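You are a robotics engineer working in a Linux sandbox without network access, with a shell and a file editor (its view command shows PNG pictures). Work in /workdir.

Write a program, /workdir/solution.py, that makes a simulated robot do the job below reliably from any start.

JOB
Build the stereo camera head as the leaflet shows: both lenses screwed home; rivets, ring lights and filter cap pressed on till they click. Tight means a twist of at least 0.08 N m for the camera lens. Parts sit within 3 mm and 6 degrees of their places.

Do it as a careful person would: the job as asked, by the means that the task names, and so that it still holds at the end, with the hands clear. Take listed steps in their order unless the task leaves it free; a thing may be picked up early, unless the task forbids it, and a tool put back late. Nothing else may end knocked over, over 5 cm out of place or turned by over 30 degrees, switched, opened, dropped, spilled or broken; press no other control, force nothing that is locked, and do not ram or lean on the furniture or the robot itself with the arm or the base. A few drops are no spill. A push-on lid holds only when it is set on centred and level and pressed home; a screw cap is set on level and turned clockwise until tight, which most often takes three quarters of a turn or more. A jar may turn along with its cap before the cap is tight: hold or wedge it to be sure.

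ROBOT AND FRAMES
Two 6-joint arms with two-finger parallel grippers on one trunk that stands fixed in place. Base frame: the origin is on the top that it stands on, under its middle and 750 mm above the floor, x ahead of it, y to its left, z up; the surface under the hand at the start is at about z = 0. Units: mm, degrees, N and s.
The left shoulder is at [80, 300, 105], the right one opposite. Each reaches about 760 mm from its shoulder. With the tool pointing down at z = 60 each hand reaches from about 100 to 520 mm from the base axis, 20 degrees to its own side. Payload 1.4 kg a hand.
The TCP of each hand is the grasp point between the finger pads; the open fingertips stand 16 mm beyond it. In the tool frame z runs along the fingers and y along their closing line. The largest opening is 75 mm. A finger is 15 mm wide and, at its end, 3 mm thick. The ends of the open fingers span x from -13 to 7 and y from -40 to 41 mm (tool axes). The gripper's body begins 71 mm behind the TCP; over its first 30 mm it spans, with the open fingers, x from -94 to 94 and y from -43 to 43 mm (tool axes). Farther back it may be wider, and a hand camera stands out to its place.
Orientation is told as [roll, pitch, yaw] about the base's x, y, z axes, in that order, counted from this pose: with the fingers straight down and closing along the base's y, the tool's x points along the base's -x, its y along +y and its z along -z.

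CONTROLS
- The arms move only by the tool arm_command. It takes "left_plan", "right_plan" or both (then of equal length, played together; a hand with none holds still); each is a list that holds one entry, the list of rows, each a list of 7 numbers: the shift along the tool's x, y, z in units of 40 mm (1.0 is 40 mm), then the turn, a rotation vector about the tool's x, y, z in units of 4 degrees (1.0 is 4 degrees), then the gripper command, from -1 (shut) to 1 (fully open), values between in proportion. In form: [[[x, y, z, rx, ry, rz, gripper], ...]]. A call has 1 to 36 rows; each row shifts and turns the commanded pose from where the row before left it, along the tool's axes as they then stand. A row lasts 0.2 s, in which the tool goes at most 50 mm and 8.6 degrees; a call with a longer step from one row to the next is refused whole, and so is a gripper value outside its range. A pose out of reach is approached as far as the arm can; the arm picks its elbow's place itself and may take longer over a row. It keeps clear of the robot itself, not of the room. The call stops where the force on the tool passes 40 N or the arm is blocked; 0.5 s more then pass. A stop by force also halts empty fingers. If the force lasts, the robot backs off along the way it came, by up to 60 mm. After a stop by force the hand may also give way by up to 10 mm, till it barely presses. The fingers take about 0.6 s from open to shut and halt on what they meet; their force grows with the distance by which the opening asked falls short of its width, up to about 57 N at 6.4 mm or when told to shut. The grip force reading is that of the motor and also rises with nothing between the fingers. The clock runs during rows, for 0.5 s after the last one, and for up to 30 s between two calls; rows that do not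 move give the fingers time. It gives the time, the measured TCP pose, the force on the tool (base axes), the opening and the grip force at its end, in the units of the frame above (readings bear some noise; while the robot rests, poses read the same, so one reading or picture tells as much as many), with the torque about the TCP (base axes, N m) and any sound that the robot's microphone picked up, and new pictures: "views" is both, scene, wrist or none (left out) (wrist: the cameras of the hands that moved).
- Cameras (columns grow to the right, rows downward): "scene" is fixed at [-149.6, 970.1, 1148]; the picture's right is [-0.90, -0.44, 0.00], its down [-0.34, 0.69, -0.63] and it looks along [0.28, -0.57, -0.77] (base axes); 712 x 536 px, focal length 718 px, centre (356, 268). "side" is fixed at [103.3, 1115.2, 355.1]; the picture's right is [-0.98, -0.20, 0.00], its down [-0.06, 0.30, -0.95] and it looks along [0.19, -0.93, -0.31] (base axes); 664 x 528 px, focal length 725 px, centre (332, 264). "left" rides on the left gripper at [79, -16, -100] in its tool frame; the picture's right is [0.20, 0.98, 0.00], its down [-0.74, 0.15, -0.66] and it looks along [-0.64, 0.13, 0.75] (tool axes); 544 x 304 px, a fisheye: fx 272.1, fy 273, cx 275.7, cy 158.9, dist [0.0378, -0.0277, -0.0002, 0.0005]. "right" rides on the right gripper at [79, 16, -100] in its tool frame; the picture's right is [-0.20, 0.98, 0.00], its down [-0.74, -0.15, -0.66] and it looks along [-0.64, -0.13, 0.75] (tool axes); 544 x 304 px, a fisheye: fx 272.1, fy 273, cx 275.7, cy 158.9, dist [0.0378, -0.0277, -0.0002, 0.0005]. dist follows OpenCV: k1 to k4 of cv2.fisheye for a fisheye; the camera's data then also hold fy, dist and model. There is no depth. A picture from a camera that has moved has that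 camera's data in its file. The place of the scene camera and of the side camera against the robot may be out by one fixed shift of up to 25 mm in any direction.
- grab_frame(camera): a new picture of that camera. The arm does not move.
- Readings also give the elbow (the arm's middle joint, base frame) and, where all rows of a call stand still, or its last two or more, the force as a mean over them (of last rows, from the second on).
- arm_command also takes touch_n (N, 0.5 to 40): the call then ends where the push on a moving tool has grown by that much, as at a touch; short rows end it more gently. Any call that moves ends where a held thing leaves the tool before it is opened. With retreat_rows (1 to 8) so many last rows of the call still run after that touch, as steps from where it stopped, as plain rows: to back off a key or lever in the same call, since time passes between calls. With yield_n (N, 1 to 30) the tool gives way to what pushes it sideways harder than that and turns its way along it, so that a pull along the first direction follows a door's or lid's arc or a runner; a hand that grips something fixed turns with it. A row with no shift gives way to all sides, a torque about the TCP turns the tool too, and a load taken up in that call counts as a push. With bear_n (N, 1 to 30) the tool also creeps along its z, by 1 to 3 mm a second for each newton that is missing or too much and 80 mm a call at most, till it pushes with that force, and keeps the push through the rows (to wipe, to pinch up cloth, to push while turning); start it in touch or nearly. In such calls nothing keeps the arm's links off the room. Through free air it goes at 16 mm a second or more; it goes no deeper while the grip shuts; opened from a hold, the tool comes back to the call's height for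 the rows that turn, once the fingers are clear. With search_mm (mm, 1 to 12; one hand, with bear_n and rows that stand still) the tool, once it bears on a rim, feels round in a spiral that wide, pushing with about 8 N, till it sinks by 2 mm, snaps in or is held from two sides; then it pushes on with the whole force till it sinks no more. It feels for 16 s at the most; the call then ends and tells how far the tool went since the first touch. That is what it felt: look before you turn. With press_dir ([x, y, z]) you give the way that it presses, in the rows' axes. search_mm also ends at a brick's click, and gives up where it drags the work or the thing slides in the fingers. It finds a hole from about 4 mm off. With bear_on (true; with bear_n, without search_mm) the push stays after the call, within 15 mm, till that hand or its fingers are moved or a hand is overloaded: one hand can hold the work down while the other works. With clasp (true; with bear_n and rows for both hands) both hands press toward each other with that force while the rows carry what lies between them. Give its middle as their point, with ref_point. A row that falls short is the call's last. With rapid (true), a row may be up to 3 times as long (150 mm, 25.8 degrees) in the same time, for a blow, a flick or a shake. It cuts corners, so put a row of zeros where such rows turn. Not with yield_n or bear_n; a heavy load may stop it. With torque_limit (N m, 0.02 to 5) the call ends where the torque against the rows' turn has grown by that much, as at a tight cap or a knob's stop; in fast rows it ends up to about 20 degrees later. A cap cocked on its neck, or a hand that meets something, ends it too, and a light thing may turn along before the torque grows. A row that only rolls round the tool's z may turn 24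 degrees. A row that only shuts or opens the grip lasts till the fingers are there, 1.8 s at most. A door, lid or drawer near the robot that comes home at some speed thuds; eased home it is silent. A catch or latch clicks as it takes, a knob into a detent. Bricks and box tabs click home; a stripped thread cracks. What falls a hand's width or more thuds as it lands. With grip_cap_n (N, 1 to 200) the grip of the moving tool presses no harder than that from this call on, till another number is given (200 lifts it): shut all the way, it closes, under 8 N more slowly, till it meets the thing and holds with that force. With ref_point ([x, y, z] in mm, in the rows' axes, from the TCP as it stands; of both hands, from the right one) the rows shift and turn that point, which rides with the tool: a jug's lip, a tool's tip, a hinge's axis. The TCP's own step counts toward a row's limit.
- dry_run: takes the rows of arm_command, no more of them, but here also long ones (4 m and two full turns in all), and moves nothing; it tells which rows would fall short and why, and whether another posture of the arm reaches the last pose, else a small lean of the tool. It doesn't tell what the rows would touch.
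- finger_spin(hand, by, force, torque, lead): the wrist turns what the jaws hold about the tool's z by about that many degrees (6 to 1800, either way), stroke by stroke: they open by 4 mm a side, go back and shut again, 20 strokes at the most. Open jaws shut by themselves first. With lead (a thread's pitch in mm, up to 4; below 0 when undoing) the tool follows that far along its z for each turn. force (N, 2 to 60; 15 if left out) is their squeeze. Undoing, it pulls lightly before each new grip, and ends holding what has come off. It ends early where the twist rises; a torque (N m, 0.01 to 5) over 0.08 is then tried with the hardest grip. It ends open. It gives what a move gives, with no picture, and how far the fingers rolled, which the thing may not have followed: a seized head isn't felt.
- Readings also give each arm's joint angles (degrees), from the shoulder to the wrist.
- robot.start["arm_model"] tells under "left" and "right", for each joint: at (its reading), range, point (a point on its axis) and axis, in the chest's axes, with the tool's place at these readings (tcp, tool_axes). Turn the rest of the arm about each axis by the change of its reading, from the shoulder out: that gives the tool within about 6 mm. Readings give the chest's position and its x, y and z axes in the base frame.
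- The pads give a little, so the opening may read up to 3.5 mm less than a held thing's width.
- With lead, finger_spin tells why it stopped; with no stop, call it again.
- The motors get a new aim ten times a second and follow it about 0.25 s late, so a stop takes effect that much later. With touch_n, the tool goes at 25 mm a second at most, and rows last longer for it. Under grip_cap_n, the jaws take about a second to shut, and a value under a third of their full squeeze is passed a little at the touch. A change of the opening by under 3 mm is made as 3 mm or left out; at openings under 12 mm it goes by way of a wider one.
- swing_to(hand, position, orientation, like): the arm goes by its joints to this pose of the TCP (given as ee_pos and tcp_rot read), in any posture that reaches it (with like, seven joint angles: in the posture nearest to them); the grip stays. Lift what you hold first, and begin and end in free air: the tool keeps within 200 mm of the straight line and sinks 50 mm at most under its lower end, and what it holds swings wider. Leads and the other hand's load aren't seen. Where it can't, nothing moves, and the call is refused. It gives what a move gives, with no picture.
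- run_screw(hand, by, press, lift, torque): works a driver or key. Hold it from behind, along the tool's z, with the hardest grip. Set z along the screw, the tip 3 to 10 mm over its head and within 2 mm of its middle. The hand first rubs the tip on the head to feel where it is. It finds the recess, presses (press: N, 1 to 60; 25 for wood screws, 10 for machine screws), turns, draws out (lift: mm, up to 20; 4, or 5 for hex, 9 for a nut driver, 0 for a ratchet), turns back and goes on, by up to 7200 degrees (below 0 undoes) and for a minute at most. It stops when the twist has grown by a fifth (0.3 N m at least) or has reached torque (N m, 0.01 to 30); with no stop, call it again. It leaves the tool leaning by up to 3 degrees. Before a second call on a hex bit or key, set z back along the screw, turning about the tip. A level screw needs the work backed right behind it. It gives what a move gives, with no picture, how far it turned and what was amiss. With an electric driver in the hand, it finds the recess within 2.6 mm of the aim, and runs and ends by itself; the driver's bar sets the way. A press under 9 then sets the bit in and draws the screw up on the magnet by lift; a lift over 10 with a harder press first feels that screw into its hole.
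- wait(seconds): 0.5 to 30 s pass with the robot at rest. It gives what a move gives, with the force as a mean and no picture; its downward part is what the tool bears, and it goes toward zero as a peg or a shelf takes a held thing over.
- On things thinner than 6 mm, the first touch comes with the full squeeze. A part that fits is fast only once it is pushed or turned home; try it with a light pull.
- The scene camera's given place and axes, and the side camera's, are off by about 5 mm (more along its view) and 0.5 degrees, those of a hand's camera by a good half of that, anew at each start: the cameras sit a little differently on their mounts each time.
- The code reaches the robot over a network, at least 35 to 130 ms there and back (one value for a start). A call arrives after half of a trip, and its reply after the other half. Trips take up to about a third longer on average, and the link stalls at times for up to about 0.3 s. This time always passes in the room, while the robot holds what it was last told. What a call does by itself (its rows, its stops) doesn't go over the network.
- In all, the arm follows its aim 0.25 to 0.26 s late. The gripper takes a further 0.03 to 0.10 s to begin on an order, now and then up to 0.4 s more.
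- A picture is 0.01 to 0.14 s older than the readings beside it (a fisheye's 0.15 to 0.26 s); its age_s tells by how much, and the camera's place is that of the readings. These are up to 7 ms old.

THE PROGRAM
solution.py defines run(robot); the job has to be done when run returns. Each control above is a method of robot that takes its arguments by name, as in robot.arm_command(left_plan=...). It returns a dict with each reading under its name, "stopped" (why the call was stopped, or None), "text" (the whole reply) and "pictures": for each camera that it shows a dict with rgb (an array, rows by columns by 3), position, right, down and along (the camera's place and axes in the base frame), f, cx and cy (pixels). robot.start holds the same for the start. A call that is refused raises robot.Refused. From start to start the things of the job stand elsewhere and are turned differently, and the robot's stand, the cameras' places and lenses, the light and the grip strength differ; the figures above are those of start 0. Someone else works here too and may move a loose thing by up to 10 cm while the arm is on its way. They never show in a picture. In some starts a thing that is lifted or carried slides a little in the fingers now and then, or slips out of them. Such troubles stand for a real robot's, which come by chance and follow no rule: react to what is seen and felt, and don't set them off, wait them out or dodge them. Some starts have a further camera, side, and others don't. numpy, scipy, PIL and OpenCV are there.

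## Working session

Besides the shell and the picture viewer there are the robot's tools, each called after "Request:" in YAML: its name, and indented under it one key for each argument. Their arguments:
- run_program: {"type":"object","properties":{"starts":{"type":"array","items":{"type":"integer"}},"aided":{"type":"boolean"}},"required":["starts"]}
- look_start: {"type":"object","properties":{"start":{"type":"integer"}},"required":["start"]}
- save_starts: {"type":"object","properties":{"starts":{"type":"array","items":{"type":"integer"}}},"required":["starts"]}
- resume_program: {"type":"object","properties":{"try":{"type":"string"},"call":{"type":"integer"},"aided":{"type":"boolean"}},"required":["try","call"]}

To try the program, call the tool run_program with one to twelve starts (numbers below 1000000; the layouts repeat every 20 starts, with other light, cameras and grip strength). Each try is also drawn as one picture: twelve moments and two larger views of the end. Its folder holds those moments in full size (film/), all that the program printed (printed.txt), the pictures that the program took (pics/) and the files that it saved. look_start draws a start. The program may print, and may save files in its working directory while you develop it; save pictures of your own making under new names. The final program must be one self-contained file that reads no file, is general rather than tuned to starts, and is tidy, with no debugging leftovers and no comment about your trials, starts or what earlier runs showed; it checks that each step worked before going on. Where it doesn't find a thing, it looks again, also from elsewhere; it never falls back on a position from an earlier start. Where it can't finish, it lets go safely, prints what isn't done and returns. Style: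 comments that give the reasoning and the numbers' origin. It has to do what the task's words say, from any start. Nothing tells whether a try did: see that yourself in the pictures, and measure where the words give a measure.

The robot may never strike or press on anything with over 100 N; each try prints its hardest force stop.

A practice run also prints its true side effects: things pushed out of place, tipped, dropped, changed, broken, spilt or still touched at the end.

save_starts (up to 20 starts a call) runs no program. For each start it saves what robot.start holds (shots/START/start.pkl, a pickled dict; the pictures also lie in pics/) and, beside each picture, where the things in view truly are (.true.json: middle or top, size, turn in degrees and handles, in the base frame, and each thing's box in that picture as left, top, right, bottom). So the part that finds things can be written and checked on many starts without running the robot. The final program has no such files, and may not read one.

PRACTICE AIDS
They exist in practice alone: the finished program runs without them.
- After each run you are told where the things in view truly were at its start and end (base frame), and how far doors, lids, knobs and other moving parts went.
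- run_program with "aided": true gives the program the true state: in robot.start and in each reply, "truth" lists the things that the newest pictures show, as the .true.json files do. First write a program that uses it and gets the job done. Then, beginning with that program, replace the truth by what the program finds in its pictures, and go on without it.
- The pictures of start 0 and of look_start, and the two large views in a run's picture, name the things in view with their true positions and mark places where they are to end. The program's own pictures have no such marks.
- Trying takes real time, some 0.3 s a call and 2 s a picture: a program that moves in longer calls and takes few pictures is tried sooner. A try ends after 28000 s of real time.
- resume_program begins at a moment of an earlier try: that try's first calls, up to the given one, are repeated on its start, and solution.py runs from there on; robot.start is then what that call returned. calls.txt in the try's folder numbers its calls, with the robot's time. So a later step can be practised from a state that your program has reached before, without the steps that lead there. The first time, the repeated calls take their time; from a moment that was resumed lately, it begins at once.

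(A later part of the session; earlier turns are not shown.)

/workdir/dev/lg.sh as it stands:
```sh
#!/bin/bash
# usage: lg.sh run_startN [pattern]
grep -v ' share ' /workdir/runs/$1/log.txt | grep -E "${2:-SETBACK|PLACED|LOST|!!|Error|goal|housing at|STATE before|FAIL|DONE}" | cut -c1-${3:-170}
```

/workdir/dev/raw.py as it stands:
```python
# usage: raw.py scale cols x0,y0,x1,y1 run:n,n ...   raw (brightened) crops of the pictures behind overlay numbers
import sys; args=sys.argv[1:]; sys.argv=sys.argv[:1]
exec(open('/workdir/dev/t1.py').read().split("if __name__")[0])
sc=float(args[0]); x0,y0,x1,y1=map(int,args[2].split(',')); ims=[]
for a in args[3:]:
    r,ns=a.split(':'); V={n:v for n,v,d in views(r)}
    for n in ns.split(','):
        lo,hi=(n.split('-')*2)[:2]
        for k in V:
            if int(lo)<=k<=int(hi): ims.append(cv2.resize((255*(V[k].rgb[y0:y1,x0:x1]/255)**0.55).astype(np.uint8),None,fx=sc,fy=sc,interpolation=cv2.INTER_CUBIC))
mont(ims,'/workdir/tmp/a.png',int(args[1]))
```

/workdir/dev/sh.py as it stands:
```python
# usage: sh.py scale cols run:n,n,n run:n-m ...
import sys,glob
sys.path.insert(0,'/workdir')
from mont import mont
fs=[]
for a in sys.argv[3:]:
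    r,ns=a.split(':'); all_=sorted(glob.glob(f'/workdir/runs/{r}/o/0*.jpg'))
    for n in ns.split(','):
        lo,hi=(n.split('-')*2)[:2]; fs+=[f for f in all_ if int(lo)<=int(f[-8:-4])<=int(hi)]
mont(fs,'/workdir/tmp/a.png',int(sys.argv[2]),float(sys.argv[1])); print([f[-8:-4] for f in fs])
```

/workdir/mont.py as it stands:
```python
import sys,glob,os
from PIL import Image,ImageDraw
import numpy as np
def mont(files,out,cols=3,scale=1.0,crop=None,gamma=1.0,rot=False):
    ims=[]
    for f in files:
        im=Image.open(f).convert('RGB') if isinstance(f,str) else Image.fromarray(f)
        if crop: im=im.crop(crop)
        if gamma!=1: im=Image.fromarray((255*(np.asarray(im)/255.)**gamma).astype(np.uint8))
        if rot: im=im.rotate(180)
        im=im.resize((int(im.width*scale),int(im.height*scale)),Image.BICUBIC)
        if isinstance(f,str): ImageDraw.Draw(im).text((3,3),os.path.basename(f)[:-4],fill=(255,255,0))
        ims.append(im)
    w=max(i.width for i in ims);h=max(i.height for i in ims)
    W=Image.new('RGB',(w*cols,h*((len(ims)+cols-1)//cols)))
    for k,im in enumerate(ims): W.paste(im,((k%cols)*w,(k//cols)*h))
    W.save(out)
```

View /workdir/tmp/a.png

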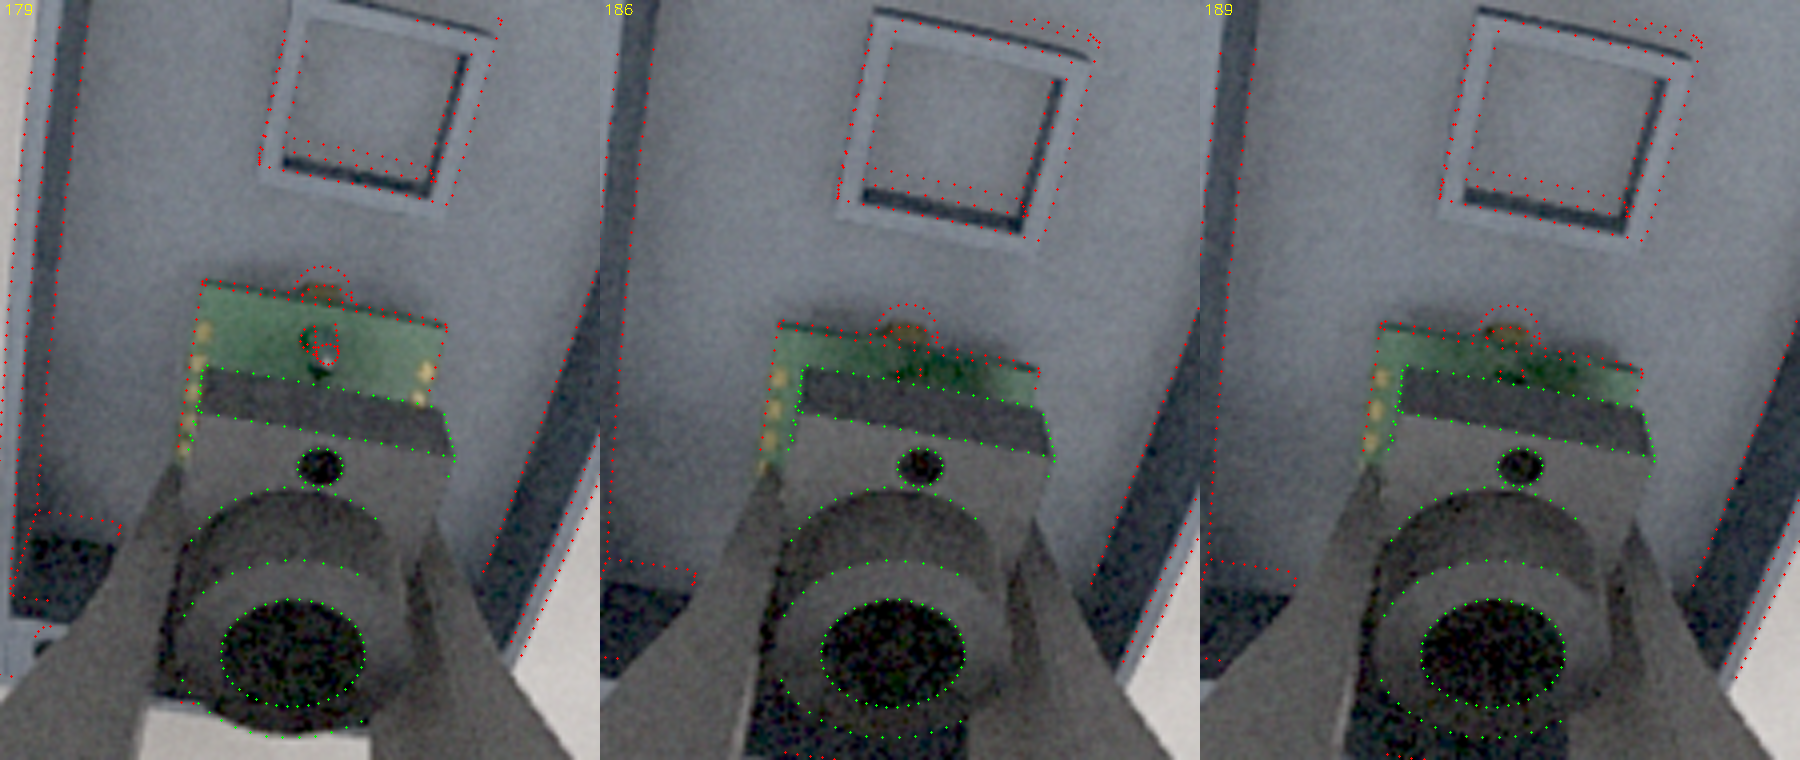

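```bash
cd /workdir && for s in 14 8; do echo == $s; n=$(grep 'STATE before 6' runs/017_start$s/log.txt | awk '{print $1}'); dev/lg.sh 017_start$s . 160 | awk -v n=$n '$1>=n' | grep -v -E '^ +(File|self|job|return|~|raise)' | head -n 52; done
```

```text
== 14
 271   460 PLACED face plate True [ 0.12 -0.59  0.   -0.23 -0.08 -0.31] 42.00
 271   460 STATE before 6 wall 1043.47 cpu 28.05
 271   460 grasp rivet 3.90 0 60.00 0.02
 279   476 at grasp [-1.1  -0.14  1.03  0.34  0.24 -0.73]
 280   478 gripped 13.50 59.90
 282   480 in hand [ 0.66  1.19 34.96] 0.79
 282   480 seat cost 35.78 129.34
 284   484 STATE over 6 wall 1094.40 cpu 29.54
 288   493 hover [0.77 0.3 ] [ 0.93  0.63  3.78  0.07  0.22 -0.1 ]
 291   498 hover [ 0.16 -0.06] [ 0.24  0.11  1.71  0.31 -0.06 -0.21]
 292   500 dipped [-0.09 -0.74 -2.05 -0.38  0.12 -0.11] [0.01, -0.4, 0.3]
 293   502 lowered [ 0.71  0.69  0.67  0.08 -0.4   0.01] [0.96, 1.58, 1.28] [-0.01, 0.05, -0.01]
 294   502 seen    [ 0.22  0.38  0.55  0.11 -0.47  0.01]
 295   504 bear 5 [-1.49 -0.12 -0.98 -0.11  0.26  0.28] [-0.34, -1.83, 3.34]
 296   506 bear 10 [-1.04  0.11 -2.07 -0.04  0.32  0.08] [0.52, 0.19, 9.5]
 297   508   !! arm_command  heard: snap
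 297   508 bear 15 [-1.09  0.05 -3.9   0.02  0.25  0.08] [-0.03, 0.6, 14.76]
 298   510 bear 20 [-1.54  0.12 -4.85 -0.04  0.46  0.07] [-0.24, 0.66, 18.89]
 299   512 bear 25 [-2.88 -1.12 -6.78 -0.17  0.61  0.06] [1.2, 1.47, 23.68]
 300   513 bear 30 [ -4.08  -1.47 -10.98  -0.44   0.91   0.05] [1.04, 1.72, 26.93]
 301   515   !! arm_command stopped in row 6 (right hand): the arm was blocked (hand on something outside); the commanded pose is now the measured one stops so 
 301   515 bear 35 [ 0.77 -0.16 -2.24  0.38 -0.77  0.03] [0.96, 2.27, 33.63]
 302   515 SETBACK the rivet has slid in the fingers
 303   517   !! arm_command  stops so far: 1
 304   518   !! swing_to  stops so far: 1
 305   522   !! arm_command  heard: pop|stops so far: 1
 306   524   !! arm_command  stops so far: 1
 307   526   !! arm_command  stops so far: 1
 308   527   !! arm_command  stops so far: 1
 309   528   !! arm_command  stops so far: 1
 310   530   !! arm_command  stops so far: 1
 310   530 grasp rivet 4.78 0 40.00 0.15
 311   532   !! arm_command  stops so far: 1
 312   532 LOST rivet [263.79 -60.9    6.31]
 312   532 SETBACK the rivet isn't where it was
 313   534   !! arm_command  stops so far: 1
 314   535   !! arm_command  stops so far: 1
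 315   535 FOUND rivet [289.19 -71.42  -0.2 ] -0.48 18.51
 315   535 grasp rivet 0.95 0 41.36 18.51
 316   539   !! arm_command  stops so far: 1
 318   541   !! arm_command  stops so far: 1
 320   544   !! arm_command  stops so far: 1
 321   547   !! arm_command  stops so far: 1
 322   547 LOST rivet [291.46 -69.5   -5.1 ]
 322   547 SETBACK the rivet isn't where it was
 323   550   !! arm_command  stops so far: 1
 324   552   !! arm_command  stops so far: 1
 325   552 FOUND rivet [282.17 -79.64   9.15] 0.64 12.13
 325   552 grasp rivet 2.44 0 40.00 12.13
 326   554   !! arm_command  stops so far: 1
 327   554 LOST rivet [281.69 -79.25   9.07]
 327   554 SETBACK the rivet isn't where it was
== 8
 336   565 PLACED face plate True [-0.17 -0.05  0.52  0.05 -0.09 -0.52] 42.52
 336   565 STATE before 6 wall 1285.44 cpu 37.47
 336   565 grasp rivet 2.26 0 20.00 0.04
 345   585 at grasp [ 0.01 -0.6  -0.49  0.39  0.3  -0.01]
 346   587 gripped 13.40 55.00
 348   588 in hand [ 0.24 -0.16 35.98] 1.53
 348   588 seat cost 25.36 6.07
 350   592 STATE over 6 wall 1344.74 cpu 38.55
 354   600 hover [-0.19  0.51] [-0.02  0.72  2.24  0.38 -0.01 -0.25]
 356   603 hover [ 0.16 -0.04] [ 0.36  0.21  1.92  0.06 -0.41  0.24]
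 357   605 dipped [ 0.23 -0.63 -3.51 -0.69 -0.02  0.49] [-0.8, -1.07, -0.34]
 358   607 lowered [ 0.91  1.33  2.62  0.68 -0.53  0.21] [1.22, 1.09, 4.11] [-0.02, -0.07, 0.01]
 359   607 seen    [ 0.3   0.7   2.13  0.53 -0.31  0.4 ]
 360   610 bear 5 [ 0.64  0.25  1.6  -0.31 -0.01  0.14] [-1.28, -1.89, 4.6]
 361   611 bear 10 [ 1.29  0.21  0.99  0.15 -0.45  0.12] [1.19, 0.72, 13.1]
 362   613   !! arm_command  heard: snap
 362   613 bear 15 [ 1.57 -0.6  -0.55 -0.07 -0.38  0.03] [-0.24, -0.59, 13.78]
 363   615 bear 20 [ 1.16 -0.26 -1.06 -0.16 -0.39  0.03] [-0.98, -1.34, 20.75]
 364   616 bear 25 [ 1.57 -0.51 -1.47 -0.26 -0.4   0.04] [-1.06, -1.16, 24.96]
 365   618 bear 30 [ 0.09 -2.2  -5.34 -0.71 -0.05 -0.03] [-0.17, -0.17, 30.36]
 366   620 bear 35 [-0.22 -2.09 -7.2  -0.49 -0.22 -0.05] [-0.61, -0.98, 34.92]
 367   620 SETBACK the rivet has slid in the fingers
 368   624   !! arm_command  heard: pop
 368   624 Traceback (most recent call last):
    step.finish(arm, step)
<run_path>.Setback: the rivet has slid in the fingers
During handling of the above exception, another exception occurred:
Traceback (most recent call last):
<run_path>.Setback: the right arm fell short
```

```bash
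cd /workdir && n=$(grep 'STATE before 6' runs/017_start1/log.txt | awk '{print $1}'); dev/lg.sh 017_start1 . 190 | awk -v n=$n '$1>=n' | grep -v -E '^ +(File|self|job|return|~|raise)|arm_command  stops so far: 1$|swing_to  stops|at grasp|STATE|seat cost|   z ' | sed 's/|stops so far: 1//' | head -n 170
```

```text
 313   547 PLACED face plate True [ 0.28 -1.09  0.76 -0.15 -0.14  0.06] 42.76
 313   547 grasp rivet 3.16 0 40.00 0.07
 322   565 gripped 13.50 54.00
 324   567 in hand [ 0.83  0.77 36.23] 1.14
 330   579 hover [ 0.72 -0.07] [ 0.84  0.09  1.87 -0.06  0.01  0.3 ]
 334   587 hover [-0.65 -0.56] [-0.41 -0.23  2.69 -0.26 -0.17  0.03]
 338   595 hover [ 0.42 -0.2 ] [ 0.52 -0.06  1.13 -0.06 -0.01 -0.17]
 339   597 dipped [-0.1  -0.86 -0.75 -0.65  0.41 -0.17] [-0.02, -0.48, 1.37]
 343   604 hover [-0.31 -0.03] [-0.09  0.27  2.33  0.08 -0.02 -0.1 ]
 344   606 dipped [-0.57 -1.01 -2.03 -0.77  0.28  0.11] [-0.47, -0.87, 0.35]
 345   609 lowered [ 1.06 -0.18 10.73  0.81 -0.99  0.21] [1.36, 1.55, 6.02] [-0.04, 0.03, -0.02]
 346   609 seen    [ 0.29 -0.42 11.28  0.73 -1.19  0.51]
 347   611 bear 5 [ 0.4  -0.35 11.01 -0.11  0.05  0.21] [-0.53, -0.54, 5.8]
 348   612 bear 10 [ 0.21 -0.06 10.31 -0.11  0.05  0.21] [1.16, 1.77, 11.81]
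 349   614 bear 15 [-0.27  0.31  9.27  0.08 -0.02  0.3 ] [-0.35, -0.71, 14.51]
 350   616 bear 20 [0.14 0.17 8.39 0.01 0.11 0.2 ] [-0.37, -0.31, 20.12]
 351   618 bear 25 [-1.23 -0.85  6.83 -0.18  0.17  0.1 ] [0.82, 1.7, 26.1]
 352   620 bear 30 [-1.02 -1.29  3.99 -0.39  0.46  0.1 ] [-0.7, 0.36, 28.85]
 353   621 bear 35 [-1.28 -1.33  1.24 -0.14  0.27  0.1 ] [-0.55, -0.21, 33.05]
 354   621 pressed [ 0.02 -0.04  5.76 -0.13  0.55 -0.12]
 358   627 PLACED rivet True [ 1.43  7.43  7.11 -2.07 -2.65  0.06] 36.61
 358   627 IGNORED the rivet doesn't sit right
 358   627 grasp rivet 2.28 0 40.00 0.13
 366   639 gripped 13.50 54.10
 368   641 in hand [ 0.54  0.21 35.72] 0.69
 374   652 hover [0.   1.34] [ 0.32  1.69  3.38  0.16 -0.19  0.13]
 378   660 hover [-0.37 -0.32] [-0.04  0.04  2.91  0.29  0.07  0.19]
 379   662 dipped [-1.33 -0.13 -2.41 -0.38  0.92 -0.21] [-0.4, -0.42, 0.05]
 380   665 lowered [-0.1   0.52 10.53  0.6  -0.5  -0.41] [1.03, 1.55, 8.06] [-0.04, 0.06, -0.01]
 381   665 seen    [-0.38 -0.23 10.66  0.65 -0.29 -0.37]
 382   667 bear 5 [-1.05 -0.01 10.39  0.03  0.35 -0.26] [-0.76, -0.14, 5.38]
 383   669 bear 10 [-1.14  0.48  9.79  0.03  0.35 -0.16] [-0.73, -0.47, 9.97]
 384   670 bear 15 [-1.37  0.93  9.18  0.16  0.42 -0.07] [-0.16, 0.76, 15.79]
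 385   672 bear 20 [-1.37  0.81  8.66  0.35  0.35 -0.07] [0.41, 1.19, 20.24]
 386   674 bear 25 [-1.39  0.95  7.87  0.25  0.39 -0.07] [-0.17, 0.54, 25.29]
 387   676 bear 30 [-2.5  -0.37  5.85  0.04  0.68 -0.07] [1.22, 1.67, 30.08]
 388   678 bear 35 [-3.35 -0.65  1.81 -0.21  0.87  0.03] [0.25, 1.89, 32.2]
 389   678 pressed [-0.43  0.65  8.23 -0.16  0.95  0.21]
 393   683 PLACED rivet True [ 1.47  7.06  8.   -1.97 -2.72 -0.07] 37.50
 393   683 IGNORED the rivet doesn't sit right
 421   739 FOUND rivet [ 210.44 -248.74    5.99] 0.00 0.07
 421   739 FOUND rivet [ 209.5  -298.77    6.  ] 0.00 0.05
 421   739 grasp rivet 29.41 0 -40.00 0.06
 429   752 gripped 13.50 53.90
 431   754 in hand [ 0.19 -0.19 35.11] 1.41
 437   769 hover [-1.21  0.4 ] [-1.11  0.9   3.65  0.27 -0.26  0.08]
 441   777 hover [-0.48  0.42] [-0.39  0.85  2.41  0.13 -0.07 -0.05]
 443   780 hover [ 0.27 -0.02] [ 0.36  0.38  2.19  0.12 -0.19  0.37]
 444   782 dipped [-0.76 -0.37 -4.13 -0.79  0.37  0.16] [-0.27, -0.4, 0.45]
 445   785 lowered [-0.6   0.97 10.48  0.46  0.03 -0.24] [0.03, 1.81, 8.88] [-0.06, 0.03, 0.01]
 446   785 seen    [-0.64  0.74 10.7   0.5  -0.06 -0.22]
 447   787 bear 5 [-0.48  0.36 10.66  0.11  0.01 -0.22] [-0.41, -0.38, 6.16]
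 448   789 bear 10 [-0.42  0.43 10.11 -0.15  0.27 -0.22] [-0.9, 0.25, 10.97]
 449   790 bear 15 [-0.35  0.56  9.89 -0.07  0.15 -0.22] [-0.3, 1.08, 14.92]
 450   792 bear 20 [-0.35  0.6   9.58  0.03  0.13 -0.22] [-0.18, 1.5, 19.54]
 451   794 bear 25 [-0.74  0.33  9.07  0.13  0.11 -0.12] [-0.02, 1.43, 23.96]
 452   796 bear 30 [-1.2  -1.15  7.33 -0.17  0.17 -0.12] [0.15, 0.65, 27.96]
 453   798 bear 35 [-1.27 -1.89  4.23 -0.76  0.27 -0.12] [-0.45, 0.18, 31.65]
 454   798 pressed [-0.28  0.79  8.8  -0.26  0.42  0.02]
 458   803 PLACED rivet True [ 0.83  0.4  11.14 -0.01  1.95  0.  ] 40.64
 458   803 IGNORED the rivet doesn't sit right
 458   803 grasp rivet 29.79 0 60.00 0.06
 466   816 gripped 13.50 54.50
 468   817 in hand [ 0.58  0.92 35.33] 1.21
 474   829 hover [-0.04  1.54] [ 0.04  1.84  1.83 -0.12 -0.13  0.08]
 477   835 hover [-0.24 -0.35] [-0.07  0.26  2.59  0.28 -0.1   0.09]
 478   837 dipped [-0.8  -0.66 -4.03 -1.12  0.46 -0.02] [0.18, -0.31, 0.29]
 479   839 lowered [-0.34  0.87 10.38  0.5  -0.07 -0.21] [0.12, 1.26, 9.5] [-0.05, 0.0, 0.0]
 480   839 seen    [-0.53  0.46 10.36  0.47  0.09 -0.32]
 481   841 bear 5 [-0.58  0.18 10.52  0.08  0.19 -0.22] [-0.13, 0.02, 5.37]
 482   843 bear 10 [-0.91  0.41 10.24 -0.04  0.12 -0.11] [-0.54, -0.09, 10.4]
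 483   845 bear 15 [-0.36  0.1   9.77 -0.23  0.17 -0.21] [-0.38, -0.39, 14.57]
 484   846 bear 20 [-0.35  0.24  9.56 -0.14  0.14 -0.31] [0.12, 1.87, 20.8]
 485   848 bear 25 [-0.18  0.08  9.08 -0.23  0.17 -0.31] [-0.23, 1.59, 23.78]
 486   850 bear 30 [-1.57 -1.03  7.99 -0.24  0.17 -0.11] [0.07, 0.93, 27.67]
 487   852 bear 35 [-1.05 -1.91  5.39 -0.69  0.39 -0.32] [-0.18, 1.37, 31.24]
 488   852 pressed [-0.16  0.56  9.46 -0.13 -0.04 -0.33]
 492   857 PLACED rivet True [-0.08 -0.56  4.34  0.48  0.11  0.  ] 33.84
 492   857 IGNORED the rivet doesn't sit right
 492   857 grasp lens 3.70 0 20.00 0.50
 500   870 gripped 25.70 54.40
 502   872 in hand [ 0.04 -0.08 28.35] 1.96
 508   884 hover [-1.27  0.46] [-1.18  0.58  1.69 -0.45 -0.01  0.15]
 510   887 hover [0.29 0.19] [ 0.48  0.44  2.18 -0.01 -0.24 -0.1 ]
 511   889 dipped [-0.08 -0.02 -3.34 -0.8   0.54 -0.3 ] [-0.61, -0.88, -0.8]
 512   890 lowered [ 0.26  0.48  3.32  0.63 -0.25 -0.28] [0.85, 1.53, 2.69] [-0.03, 0.04, -0.02]
 513   890 seen    [-0.21  0.    2.77  0.88  0.01 -0.38]
 515   934   !! finger_spin the twist at the wrist rose to the torque asked for fingers rolled: 403.0|strokes: 5|stopped: the twist at the wrist rose to the torque asked for
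 515   934 spun the twist at the wrist rose to the torque asked for [-0.77 -1.93 -4.84  1.6  -1.57 11.47] [ 0.    0.01 -0.03] [0.46 0.5  0.06]
 519   939 PLACED lens True [ 3.15  5.85  0.66 -0.54  0.46 -0.  ] 47.86
 519   939 IGNORED the lens doesn't sit right
 519   939 grasp lens 5.15 0 40.00 0.63
 528   950 gripped 25.70 54.40
 530   952 in hand [ 0.77  0.52 28.17] 0.71
 536   964 hover [-0.88  0.79] [-0.76  1.08  2.65  0.01 -0.22 -0.13]
 540   972 hover [ 0.98 -0.85] [ 1.12 -0.48  2.36 -0.07 -0.19 -0.08]
 544   981 hover [-0.19 -0.6 ] [-0.09 -0.33  1.75 -0.07  0.01 -0.04]
 545   983 dipped [-0.32  0.17 -3.34 -0.6   0.3  -0.14] [-0.26, -0.21, 3.04]
 546   985 lowered [ 0.06  0.24  3.73  0.15  0.03 -0.24] [0.35, 1.71, 2.9] [-0.02, 0.0, 0.01]
 547   985 seen    [ 0.28  0.22  3.14  0.1  -0.03 -0.39]
 548   987 cap grip 26.10 13.70
 549   989 turn -26.27 lag [-0.05  0.05 -0.07  0.35 -0.38  0.16] h 2.83 [-0.04  0.09 -0.01] [0.07 0.8  3.28]
 550   991 turn -56.27 lag [ 0.11  0.09 -0.11  0.24 -0.41  0.05] h 2.50 [0.   0.04 0.02] [0.05 0.98 2.59]
 551   993 turn -60.00 lag [ 0.01  0.1  -0.05  0.18 -0.27  0.28] h 2.54 [-0.04  0.02 -0.01] [0.91 1.12 2.22]
 555  1000 STROKE 0 [ 0.2   0.56  3.76 -0.56  0.04  0.  ] lens z 50.96 housing [220.6  -30.33] 1.27
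 557  1004 cap grip 25.70 14.10
 558  1006 turn 30 lag [-0.04  0.02  0.1  -0.18 -0.34  0.04] h 2.88 [-0.03  0.02  0.  ] [ 0.4  -0.54  5.18]
 559  1007 turn 0 lag [ 0.01 -0.38  0.81 -0.84 -0.2   0.2 ] h 3.14 [-0.06  0.07  0.03] [ 0.16 -1.46  4.65]
 560  1009 turn -30 lag [ 0.28  0.14  0.14 -0.26  0.15  0.39] h 2.99 [-0.05  0.07  0.03] [1.01 1.27 4.23]
 561  1011 turn -60 lag [ 0.12  0.01  0.31 -0.33 -0.26  0.36] h 2.70 [-0.05  0.12  0.04] [0.43 1.39 4.61]
 565  1018 STROKE 1 [-2.04  4.74  3.57 -0.78  0.13  0.  ] lens z 50.72 housing [220.59 -30.29] 1.29
 567  1022 cap grip 26.10 13.20
 568  1024 turn 30 lag [-0.16 -0.13  0.44 -0.22  0.23  0.14] h 2.88 [0.   0.01 0.02] [-0.9  -0.8   3.25]
 569  1026 turn 0 lag [0.03 0.26 0.07 0.17 0.53 0.15] h 2.44 [-0.01  0.09  0.04] [-0.8  -0.79  5.52]
 570  1028 turn -30 lag [-0.11  0.38  0.05  0.21  0.44  0.24] h 2.62 [-0.04  0.09  0.04] [0.39 1.75 5.08]
 571  1030 turn -60 lag [ 0.04  0.02  0.27  0.17  0.52 -0.01] h 2.20 [-0.01  0.04  0.04] [-0.14  1.94  4.29]
 575  1038 STROKE 2 [ 0.6   0.82  5.72 -2.93 -0.72  0.  ] lens z 52.92 housing [220.83 -30.15] 1.26
 577  1041 cap grip 26.10 14.60
 578  1043 turn 30 lag [ 0.01 -0.26  0.15  0.04  0.36  0.11] h 6.69 [-0.02 -0.08  0.02] [-0.22 -1.59  2.69]
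 579  1045 turn 0 lag [-0.13 -0.3   0.33 -0.22  0.23 -0.01] h 6.62 [-0.02 -0.03  0.02] [-1.06 -0.84  2.87]
 580  1047 turn -30 lag [-0.23 -0.3   0.4  -0.16  0.11  0.11] h 6.81 [-0.01  0.03  0.06] [-0.08  1.24  3.32]
 581  1049 turn -60 lag [-0.17 -0.31  0.23  0.11  0.43  0.08] h 6.48 [0.03 0.05 0.02] [-0.93  1.83  1.99]
 585  1056 STROKE 3 [ 0.62  0.85  5.99 -2.87 -0.77  0.  ] lens z 53.20 housing [220.41 -30.22] 1.41
 587  1060 cap grip 26.10 14.70
 588  1062 turn 30 lag [-0.01 -0.14  0.38 -0.33  0.03  0.11] h 5.03 [-0.04  0.06  0.05] [-0.55 -1.52  4.16]
 589  1064 turn 0 lag [-0.07 -0.18  0.58 -0.54  0.25  0.16] h 4.76 [-0.06  0.05 -0.01] [-0.87 -0.76  4.86]
 590  1066 turn -30 lag [-0.19  0.13  0.35 -0.19  0.08 -0.02] h 4.89 [-0.02  0.06  0.05] [-0.3   1.46  3.29]
 591  1068 turn -60 lag [-0.26  0.25  0.08  0.2   0.15 -0.08] h 4.45 [-0.05  0.06  0.04] [0.09 2.   3.76]
 595  1075 STROKE 4 [ 0.39  0.88  5.22 -2.59 -0.87  0.  ] lens z 52.41 housing [220.75 -29.97] 1.37
 597  1079 cap grip 26.40 7.50
 598  1081 turn 30 lag [-0.12 -0.24  0.44 -0.4   0.01  0.04] h 4.02 [0.   0.01 0.05] [-0.23 -0.8   4.72]
 599  1082 turn 0 lag [-0.15 -0.13  0.46 -0.55  0.27  0.03] h 3.84 [-0.03 -0.07  0.  ] [-0.83 -1.16  4.29]
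 600  1084 turn -30 lag [-0.17  0.15  0.2  -0.26  0.21 -0.27] h 3.90 [-0.02  0.05  0.06] [0.33 0.91 3.73]
 601  1086 turn -60 lag [-0.25 -0.2   0.49 -0.4   0.46 -0.04] h 3.72 [0.01 0.02 0.05] [-0.73  2.    2.77]
 605  1094 STROKE 5 [ 0.45  0.98  4.88 -2.62 -0.67  0.  ] lens z 52.08 housing [220.88 -30.06] 1.29
 607  1097 cap grip 26.10 14.40
 608  1099 turn 30 lag [-0.03 -0.19  0.17 -0.24  0.22  0.24] h 4.02 [0.   0.04 0.04] [-0.34 -1.2   2.95]
 609  1101 turn 0 lag [-0.05 -0.02  0.05 -0.03  0.29  0.04] h 3.60 [-0.04  0.04  0.05] [-1.04 -1.38  3.42]
 610  1103 turn -30 lag [-0.34 -0.25  0.48 -0.43  0.06 -0.03] h 3.94 [-0.02  0.04  0.02] [0.06 1.66 3.43]
 611  1105 turn -60 lag [-0.15 -0.1   0.1   0.1   0.38  0.07] h 3.49 [0.   0.05 0.02] [-0.08  2.2   2.47]
 615  1112 STROKE 6 [ 0.5   1.07  4.67 -2.4  -0.78  0.  ] lens z 51.87 housing [220.85 -30.11] 1.24
 621  1120 PLACED lens True [-0.58  1.05  4.74 -2.7  -1.14 -0.  ] 51.94
 621  1120 IGNORED the lens doesn't sit right
 621  1120 grasp filter cap 0.76 0 0.00 0.78
 629  1136 gripped 21.80 54.30
 631  1138 in hand [ 0.04 -0.15 18.05] 1.68
 637  1151 hover [-1.46  0.63] [-1.34  0.82  2.38 -0.4  -0.04  0.18]
 639  1154 hover [0.15 0.15] [ 0.26  0.33  1.41 -0.35  0.22  0.02]
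 640  1156 dipped [ 0.02  0.2  -3.   -0.69  0.64 -0.19] [0.26, 0.12, 0.36]
 641  1158 lowered [ 0.31  0.35  0.09  0.04  0.1  -0.28] [0.92, 1.37, 0.55] [-0.01, 0.02, 0.0]
 642  1158 seen    [-0.19  0.96 -1.04  0.91 -0.32 -0.35]
 643  1161 bear 5 [ 0.36  0.6  -1.91  0.03 -0.04 -0.25] [-1.07, -1.09, 3.05]
 644  1162 bear 10 [ 0.15  0.77 -2.9  -0.06  0.01 -0.25] [-0.52, -0.17, 7.76]
 645  1164   !! arm_command  heard: snap
 645  1164 bear 15 [ 0.27  1.45 -4.01  0.03 -0.03 -0.15] [0.19, 0.64, 13.75]
 646  1166 bear 20 [ 0.36  1.26 -4.54  0.2  -0.14 -0.25] [0.72, 2.55, 19.62]
 647  1168 bear 25 [-0.06  0.57 -5.56  0.38 -0.24 -0.25] [0.61, 2.08, 23.96]
 648  1170 bear 30 [ 0.09  0.67 -7.08 -0.06  0.01 -0.25] [-0.37, 0.09, 28.15]
 649  1171 bear 35 [ -1.02  -0.86 -10.26  -0.58   0.31  -0.25] [0.35, 2.2, 32.39]
 650  1171 SETBACK the filter cap has slid in the fingers
 651  1177   !! arm_command stopped in row 20 (right hand): the force on the tool passed its limit at 49 N (the readings are from after the stop); the commanded pose is now the measured one 
 651  1177 Traceback (most recent call last):
    step.finish(arm, step)
<run_path>.Setback: the filter cap has slid in the fingers
During handling of the above exception, another exception occurred:
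Traceback (most recent call last):
<run_path>.Setback: the right arm was stopped: stopped in row 20 (right hand): the force on the tool passed its limit at 49 N (the readings are from after the stop); the commanded pose is no
```

```bash
cd /workdir && python dev/zo.py 3 3 180,30,380,230 017_start1:326,346,354,358,433,446 ; cp tmp/a.png tmp/b.png;  python dev/sh.py 0.55 3 017_start1:313,358,393,458,492,519 017_start8:336,350,359
```

```text
['0313', '0358', '0393', '0458', '0492', '0519', '0336', '0350', '0359']
```

View /workdir/tmp/b.png

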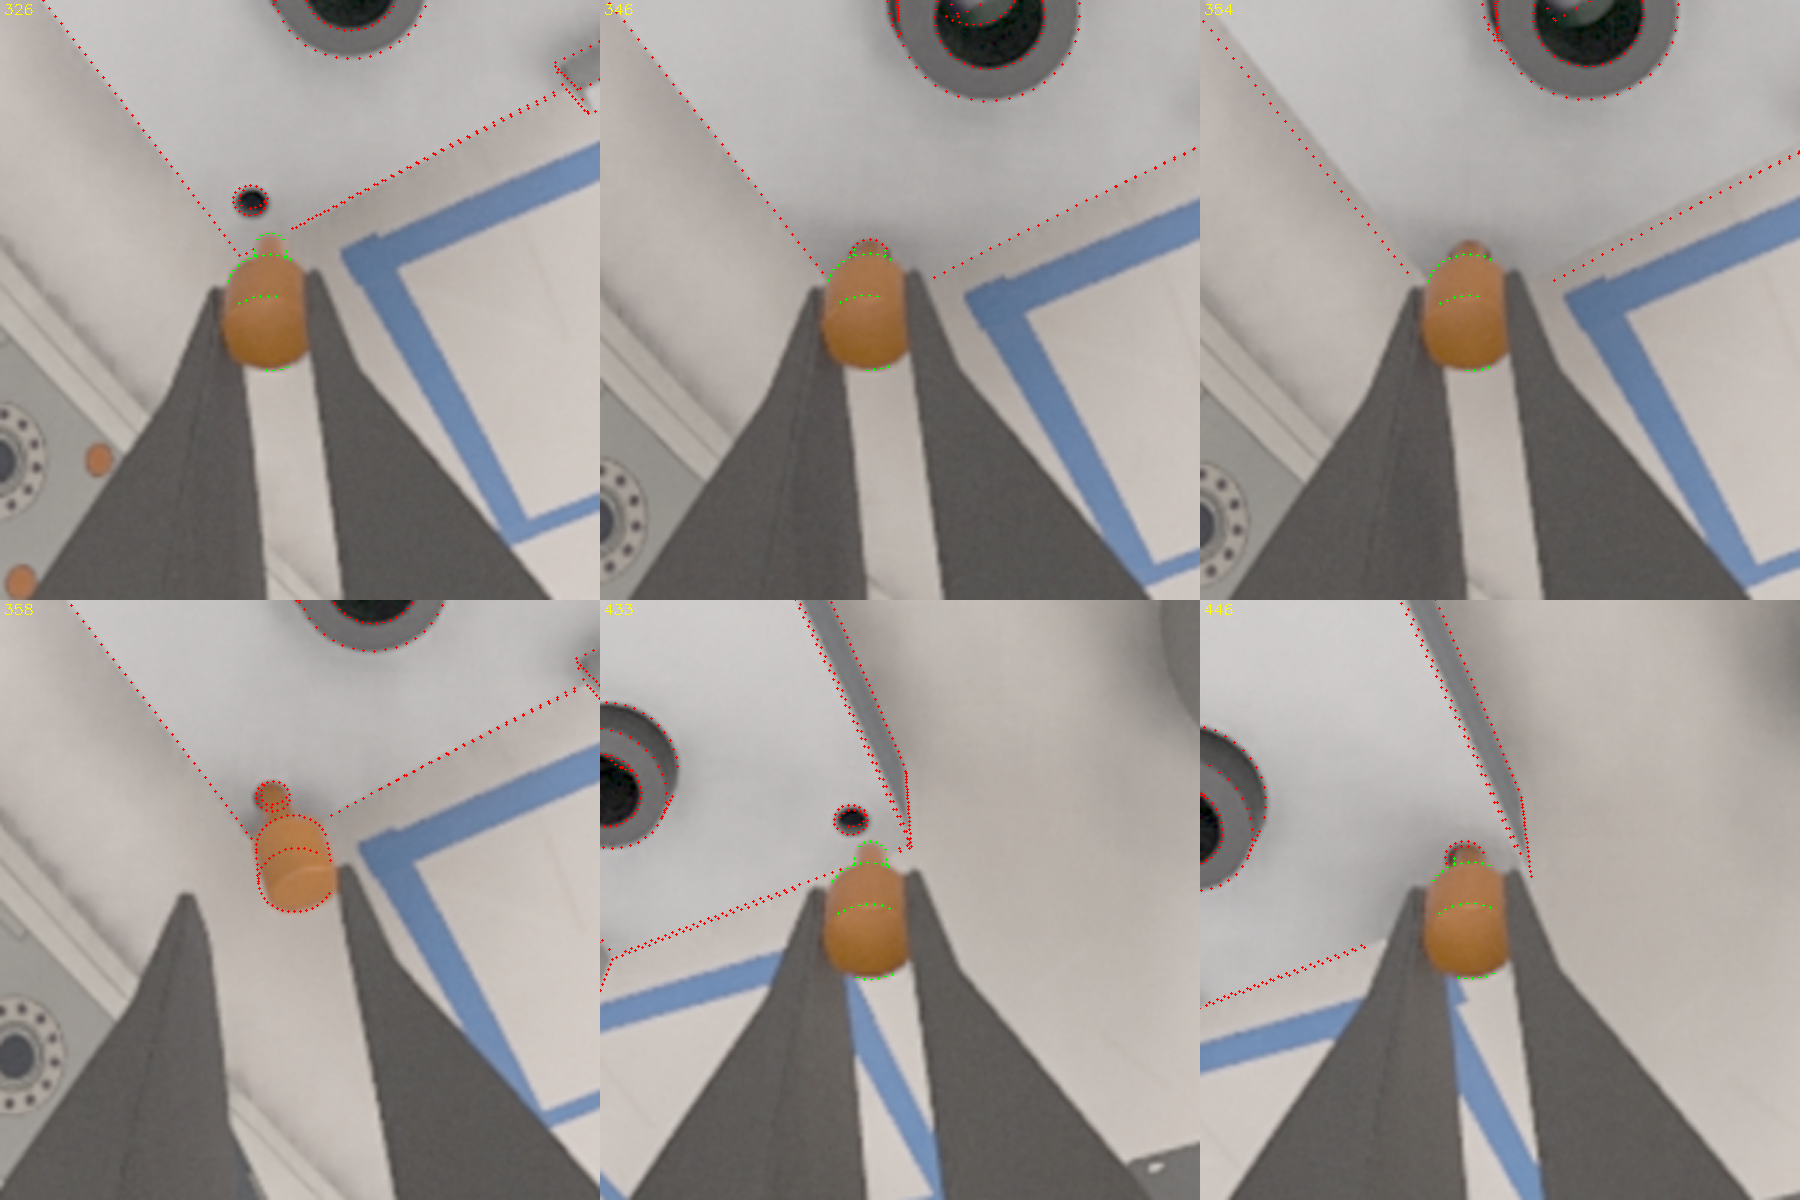

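View /workdir/tmp/a.png

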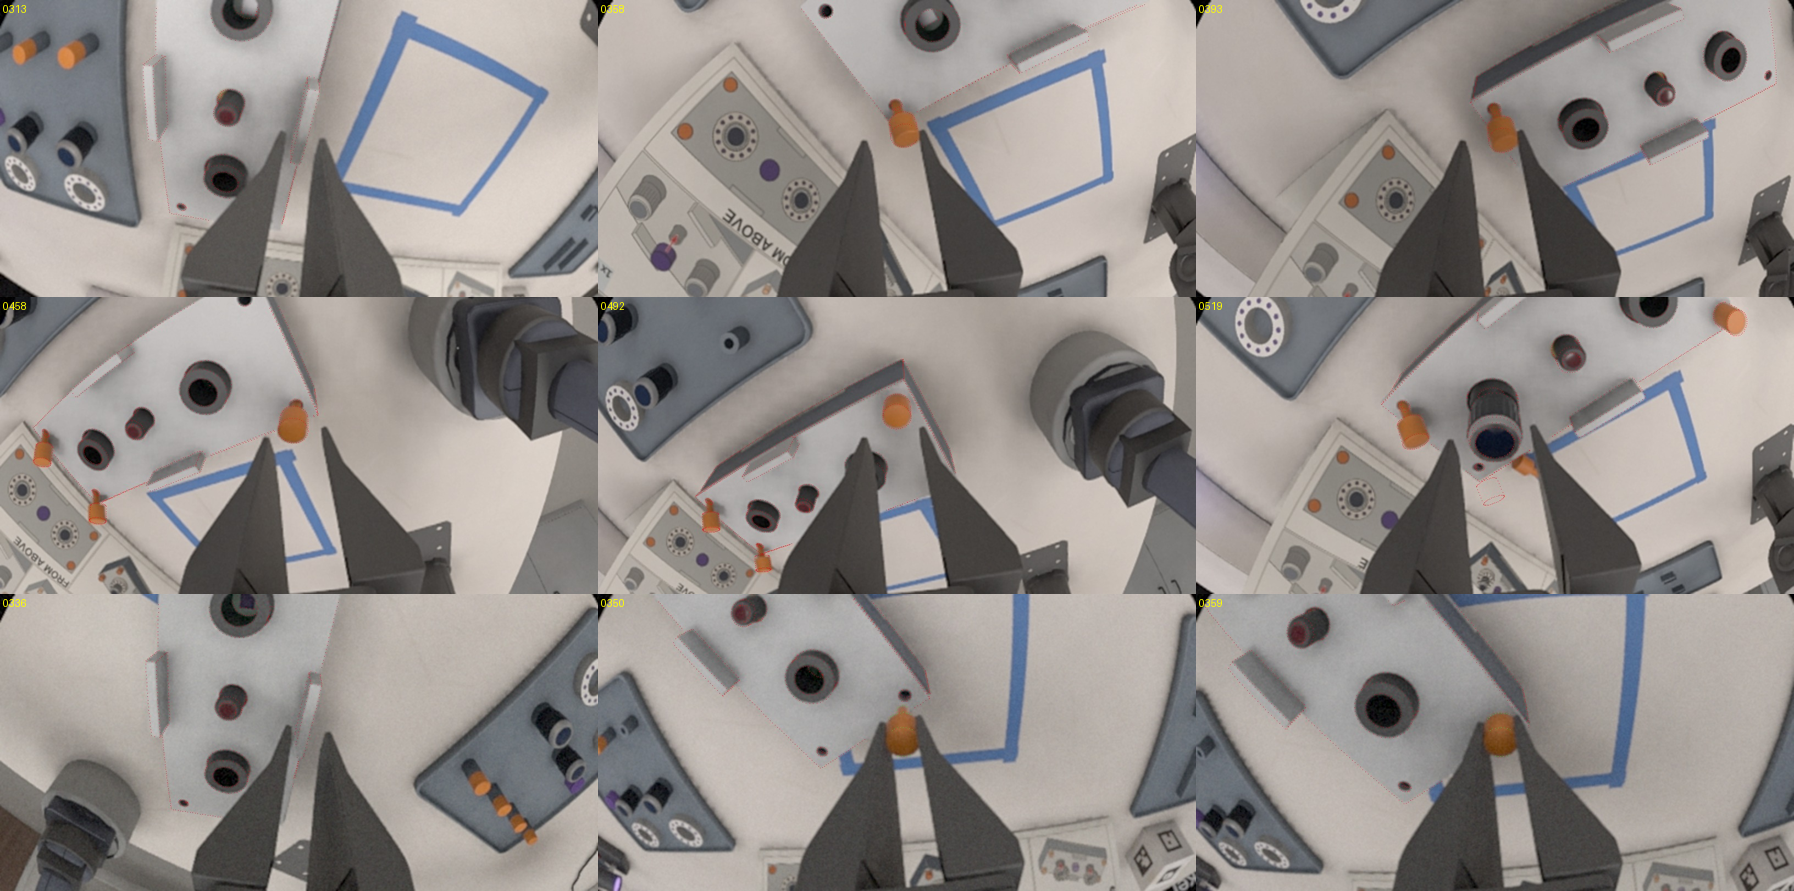

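```bash
cd /workdir && python dev/raw.py 5 3 215,70,335,190 017_start14:312,315,318,320,322,325 017_start1:324,368,431
```

```text
(no output)
```

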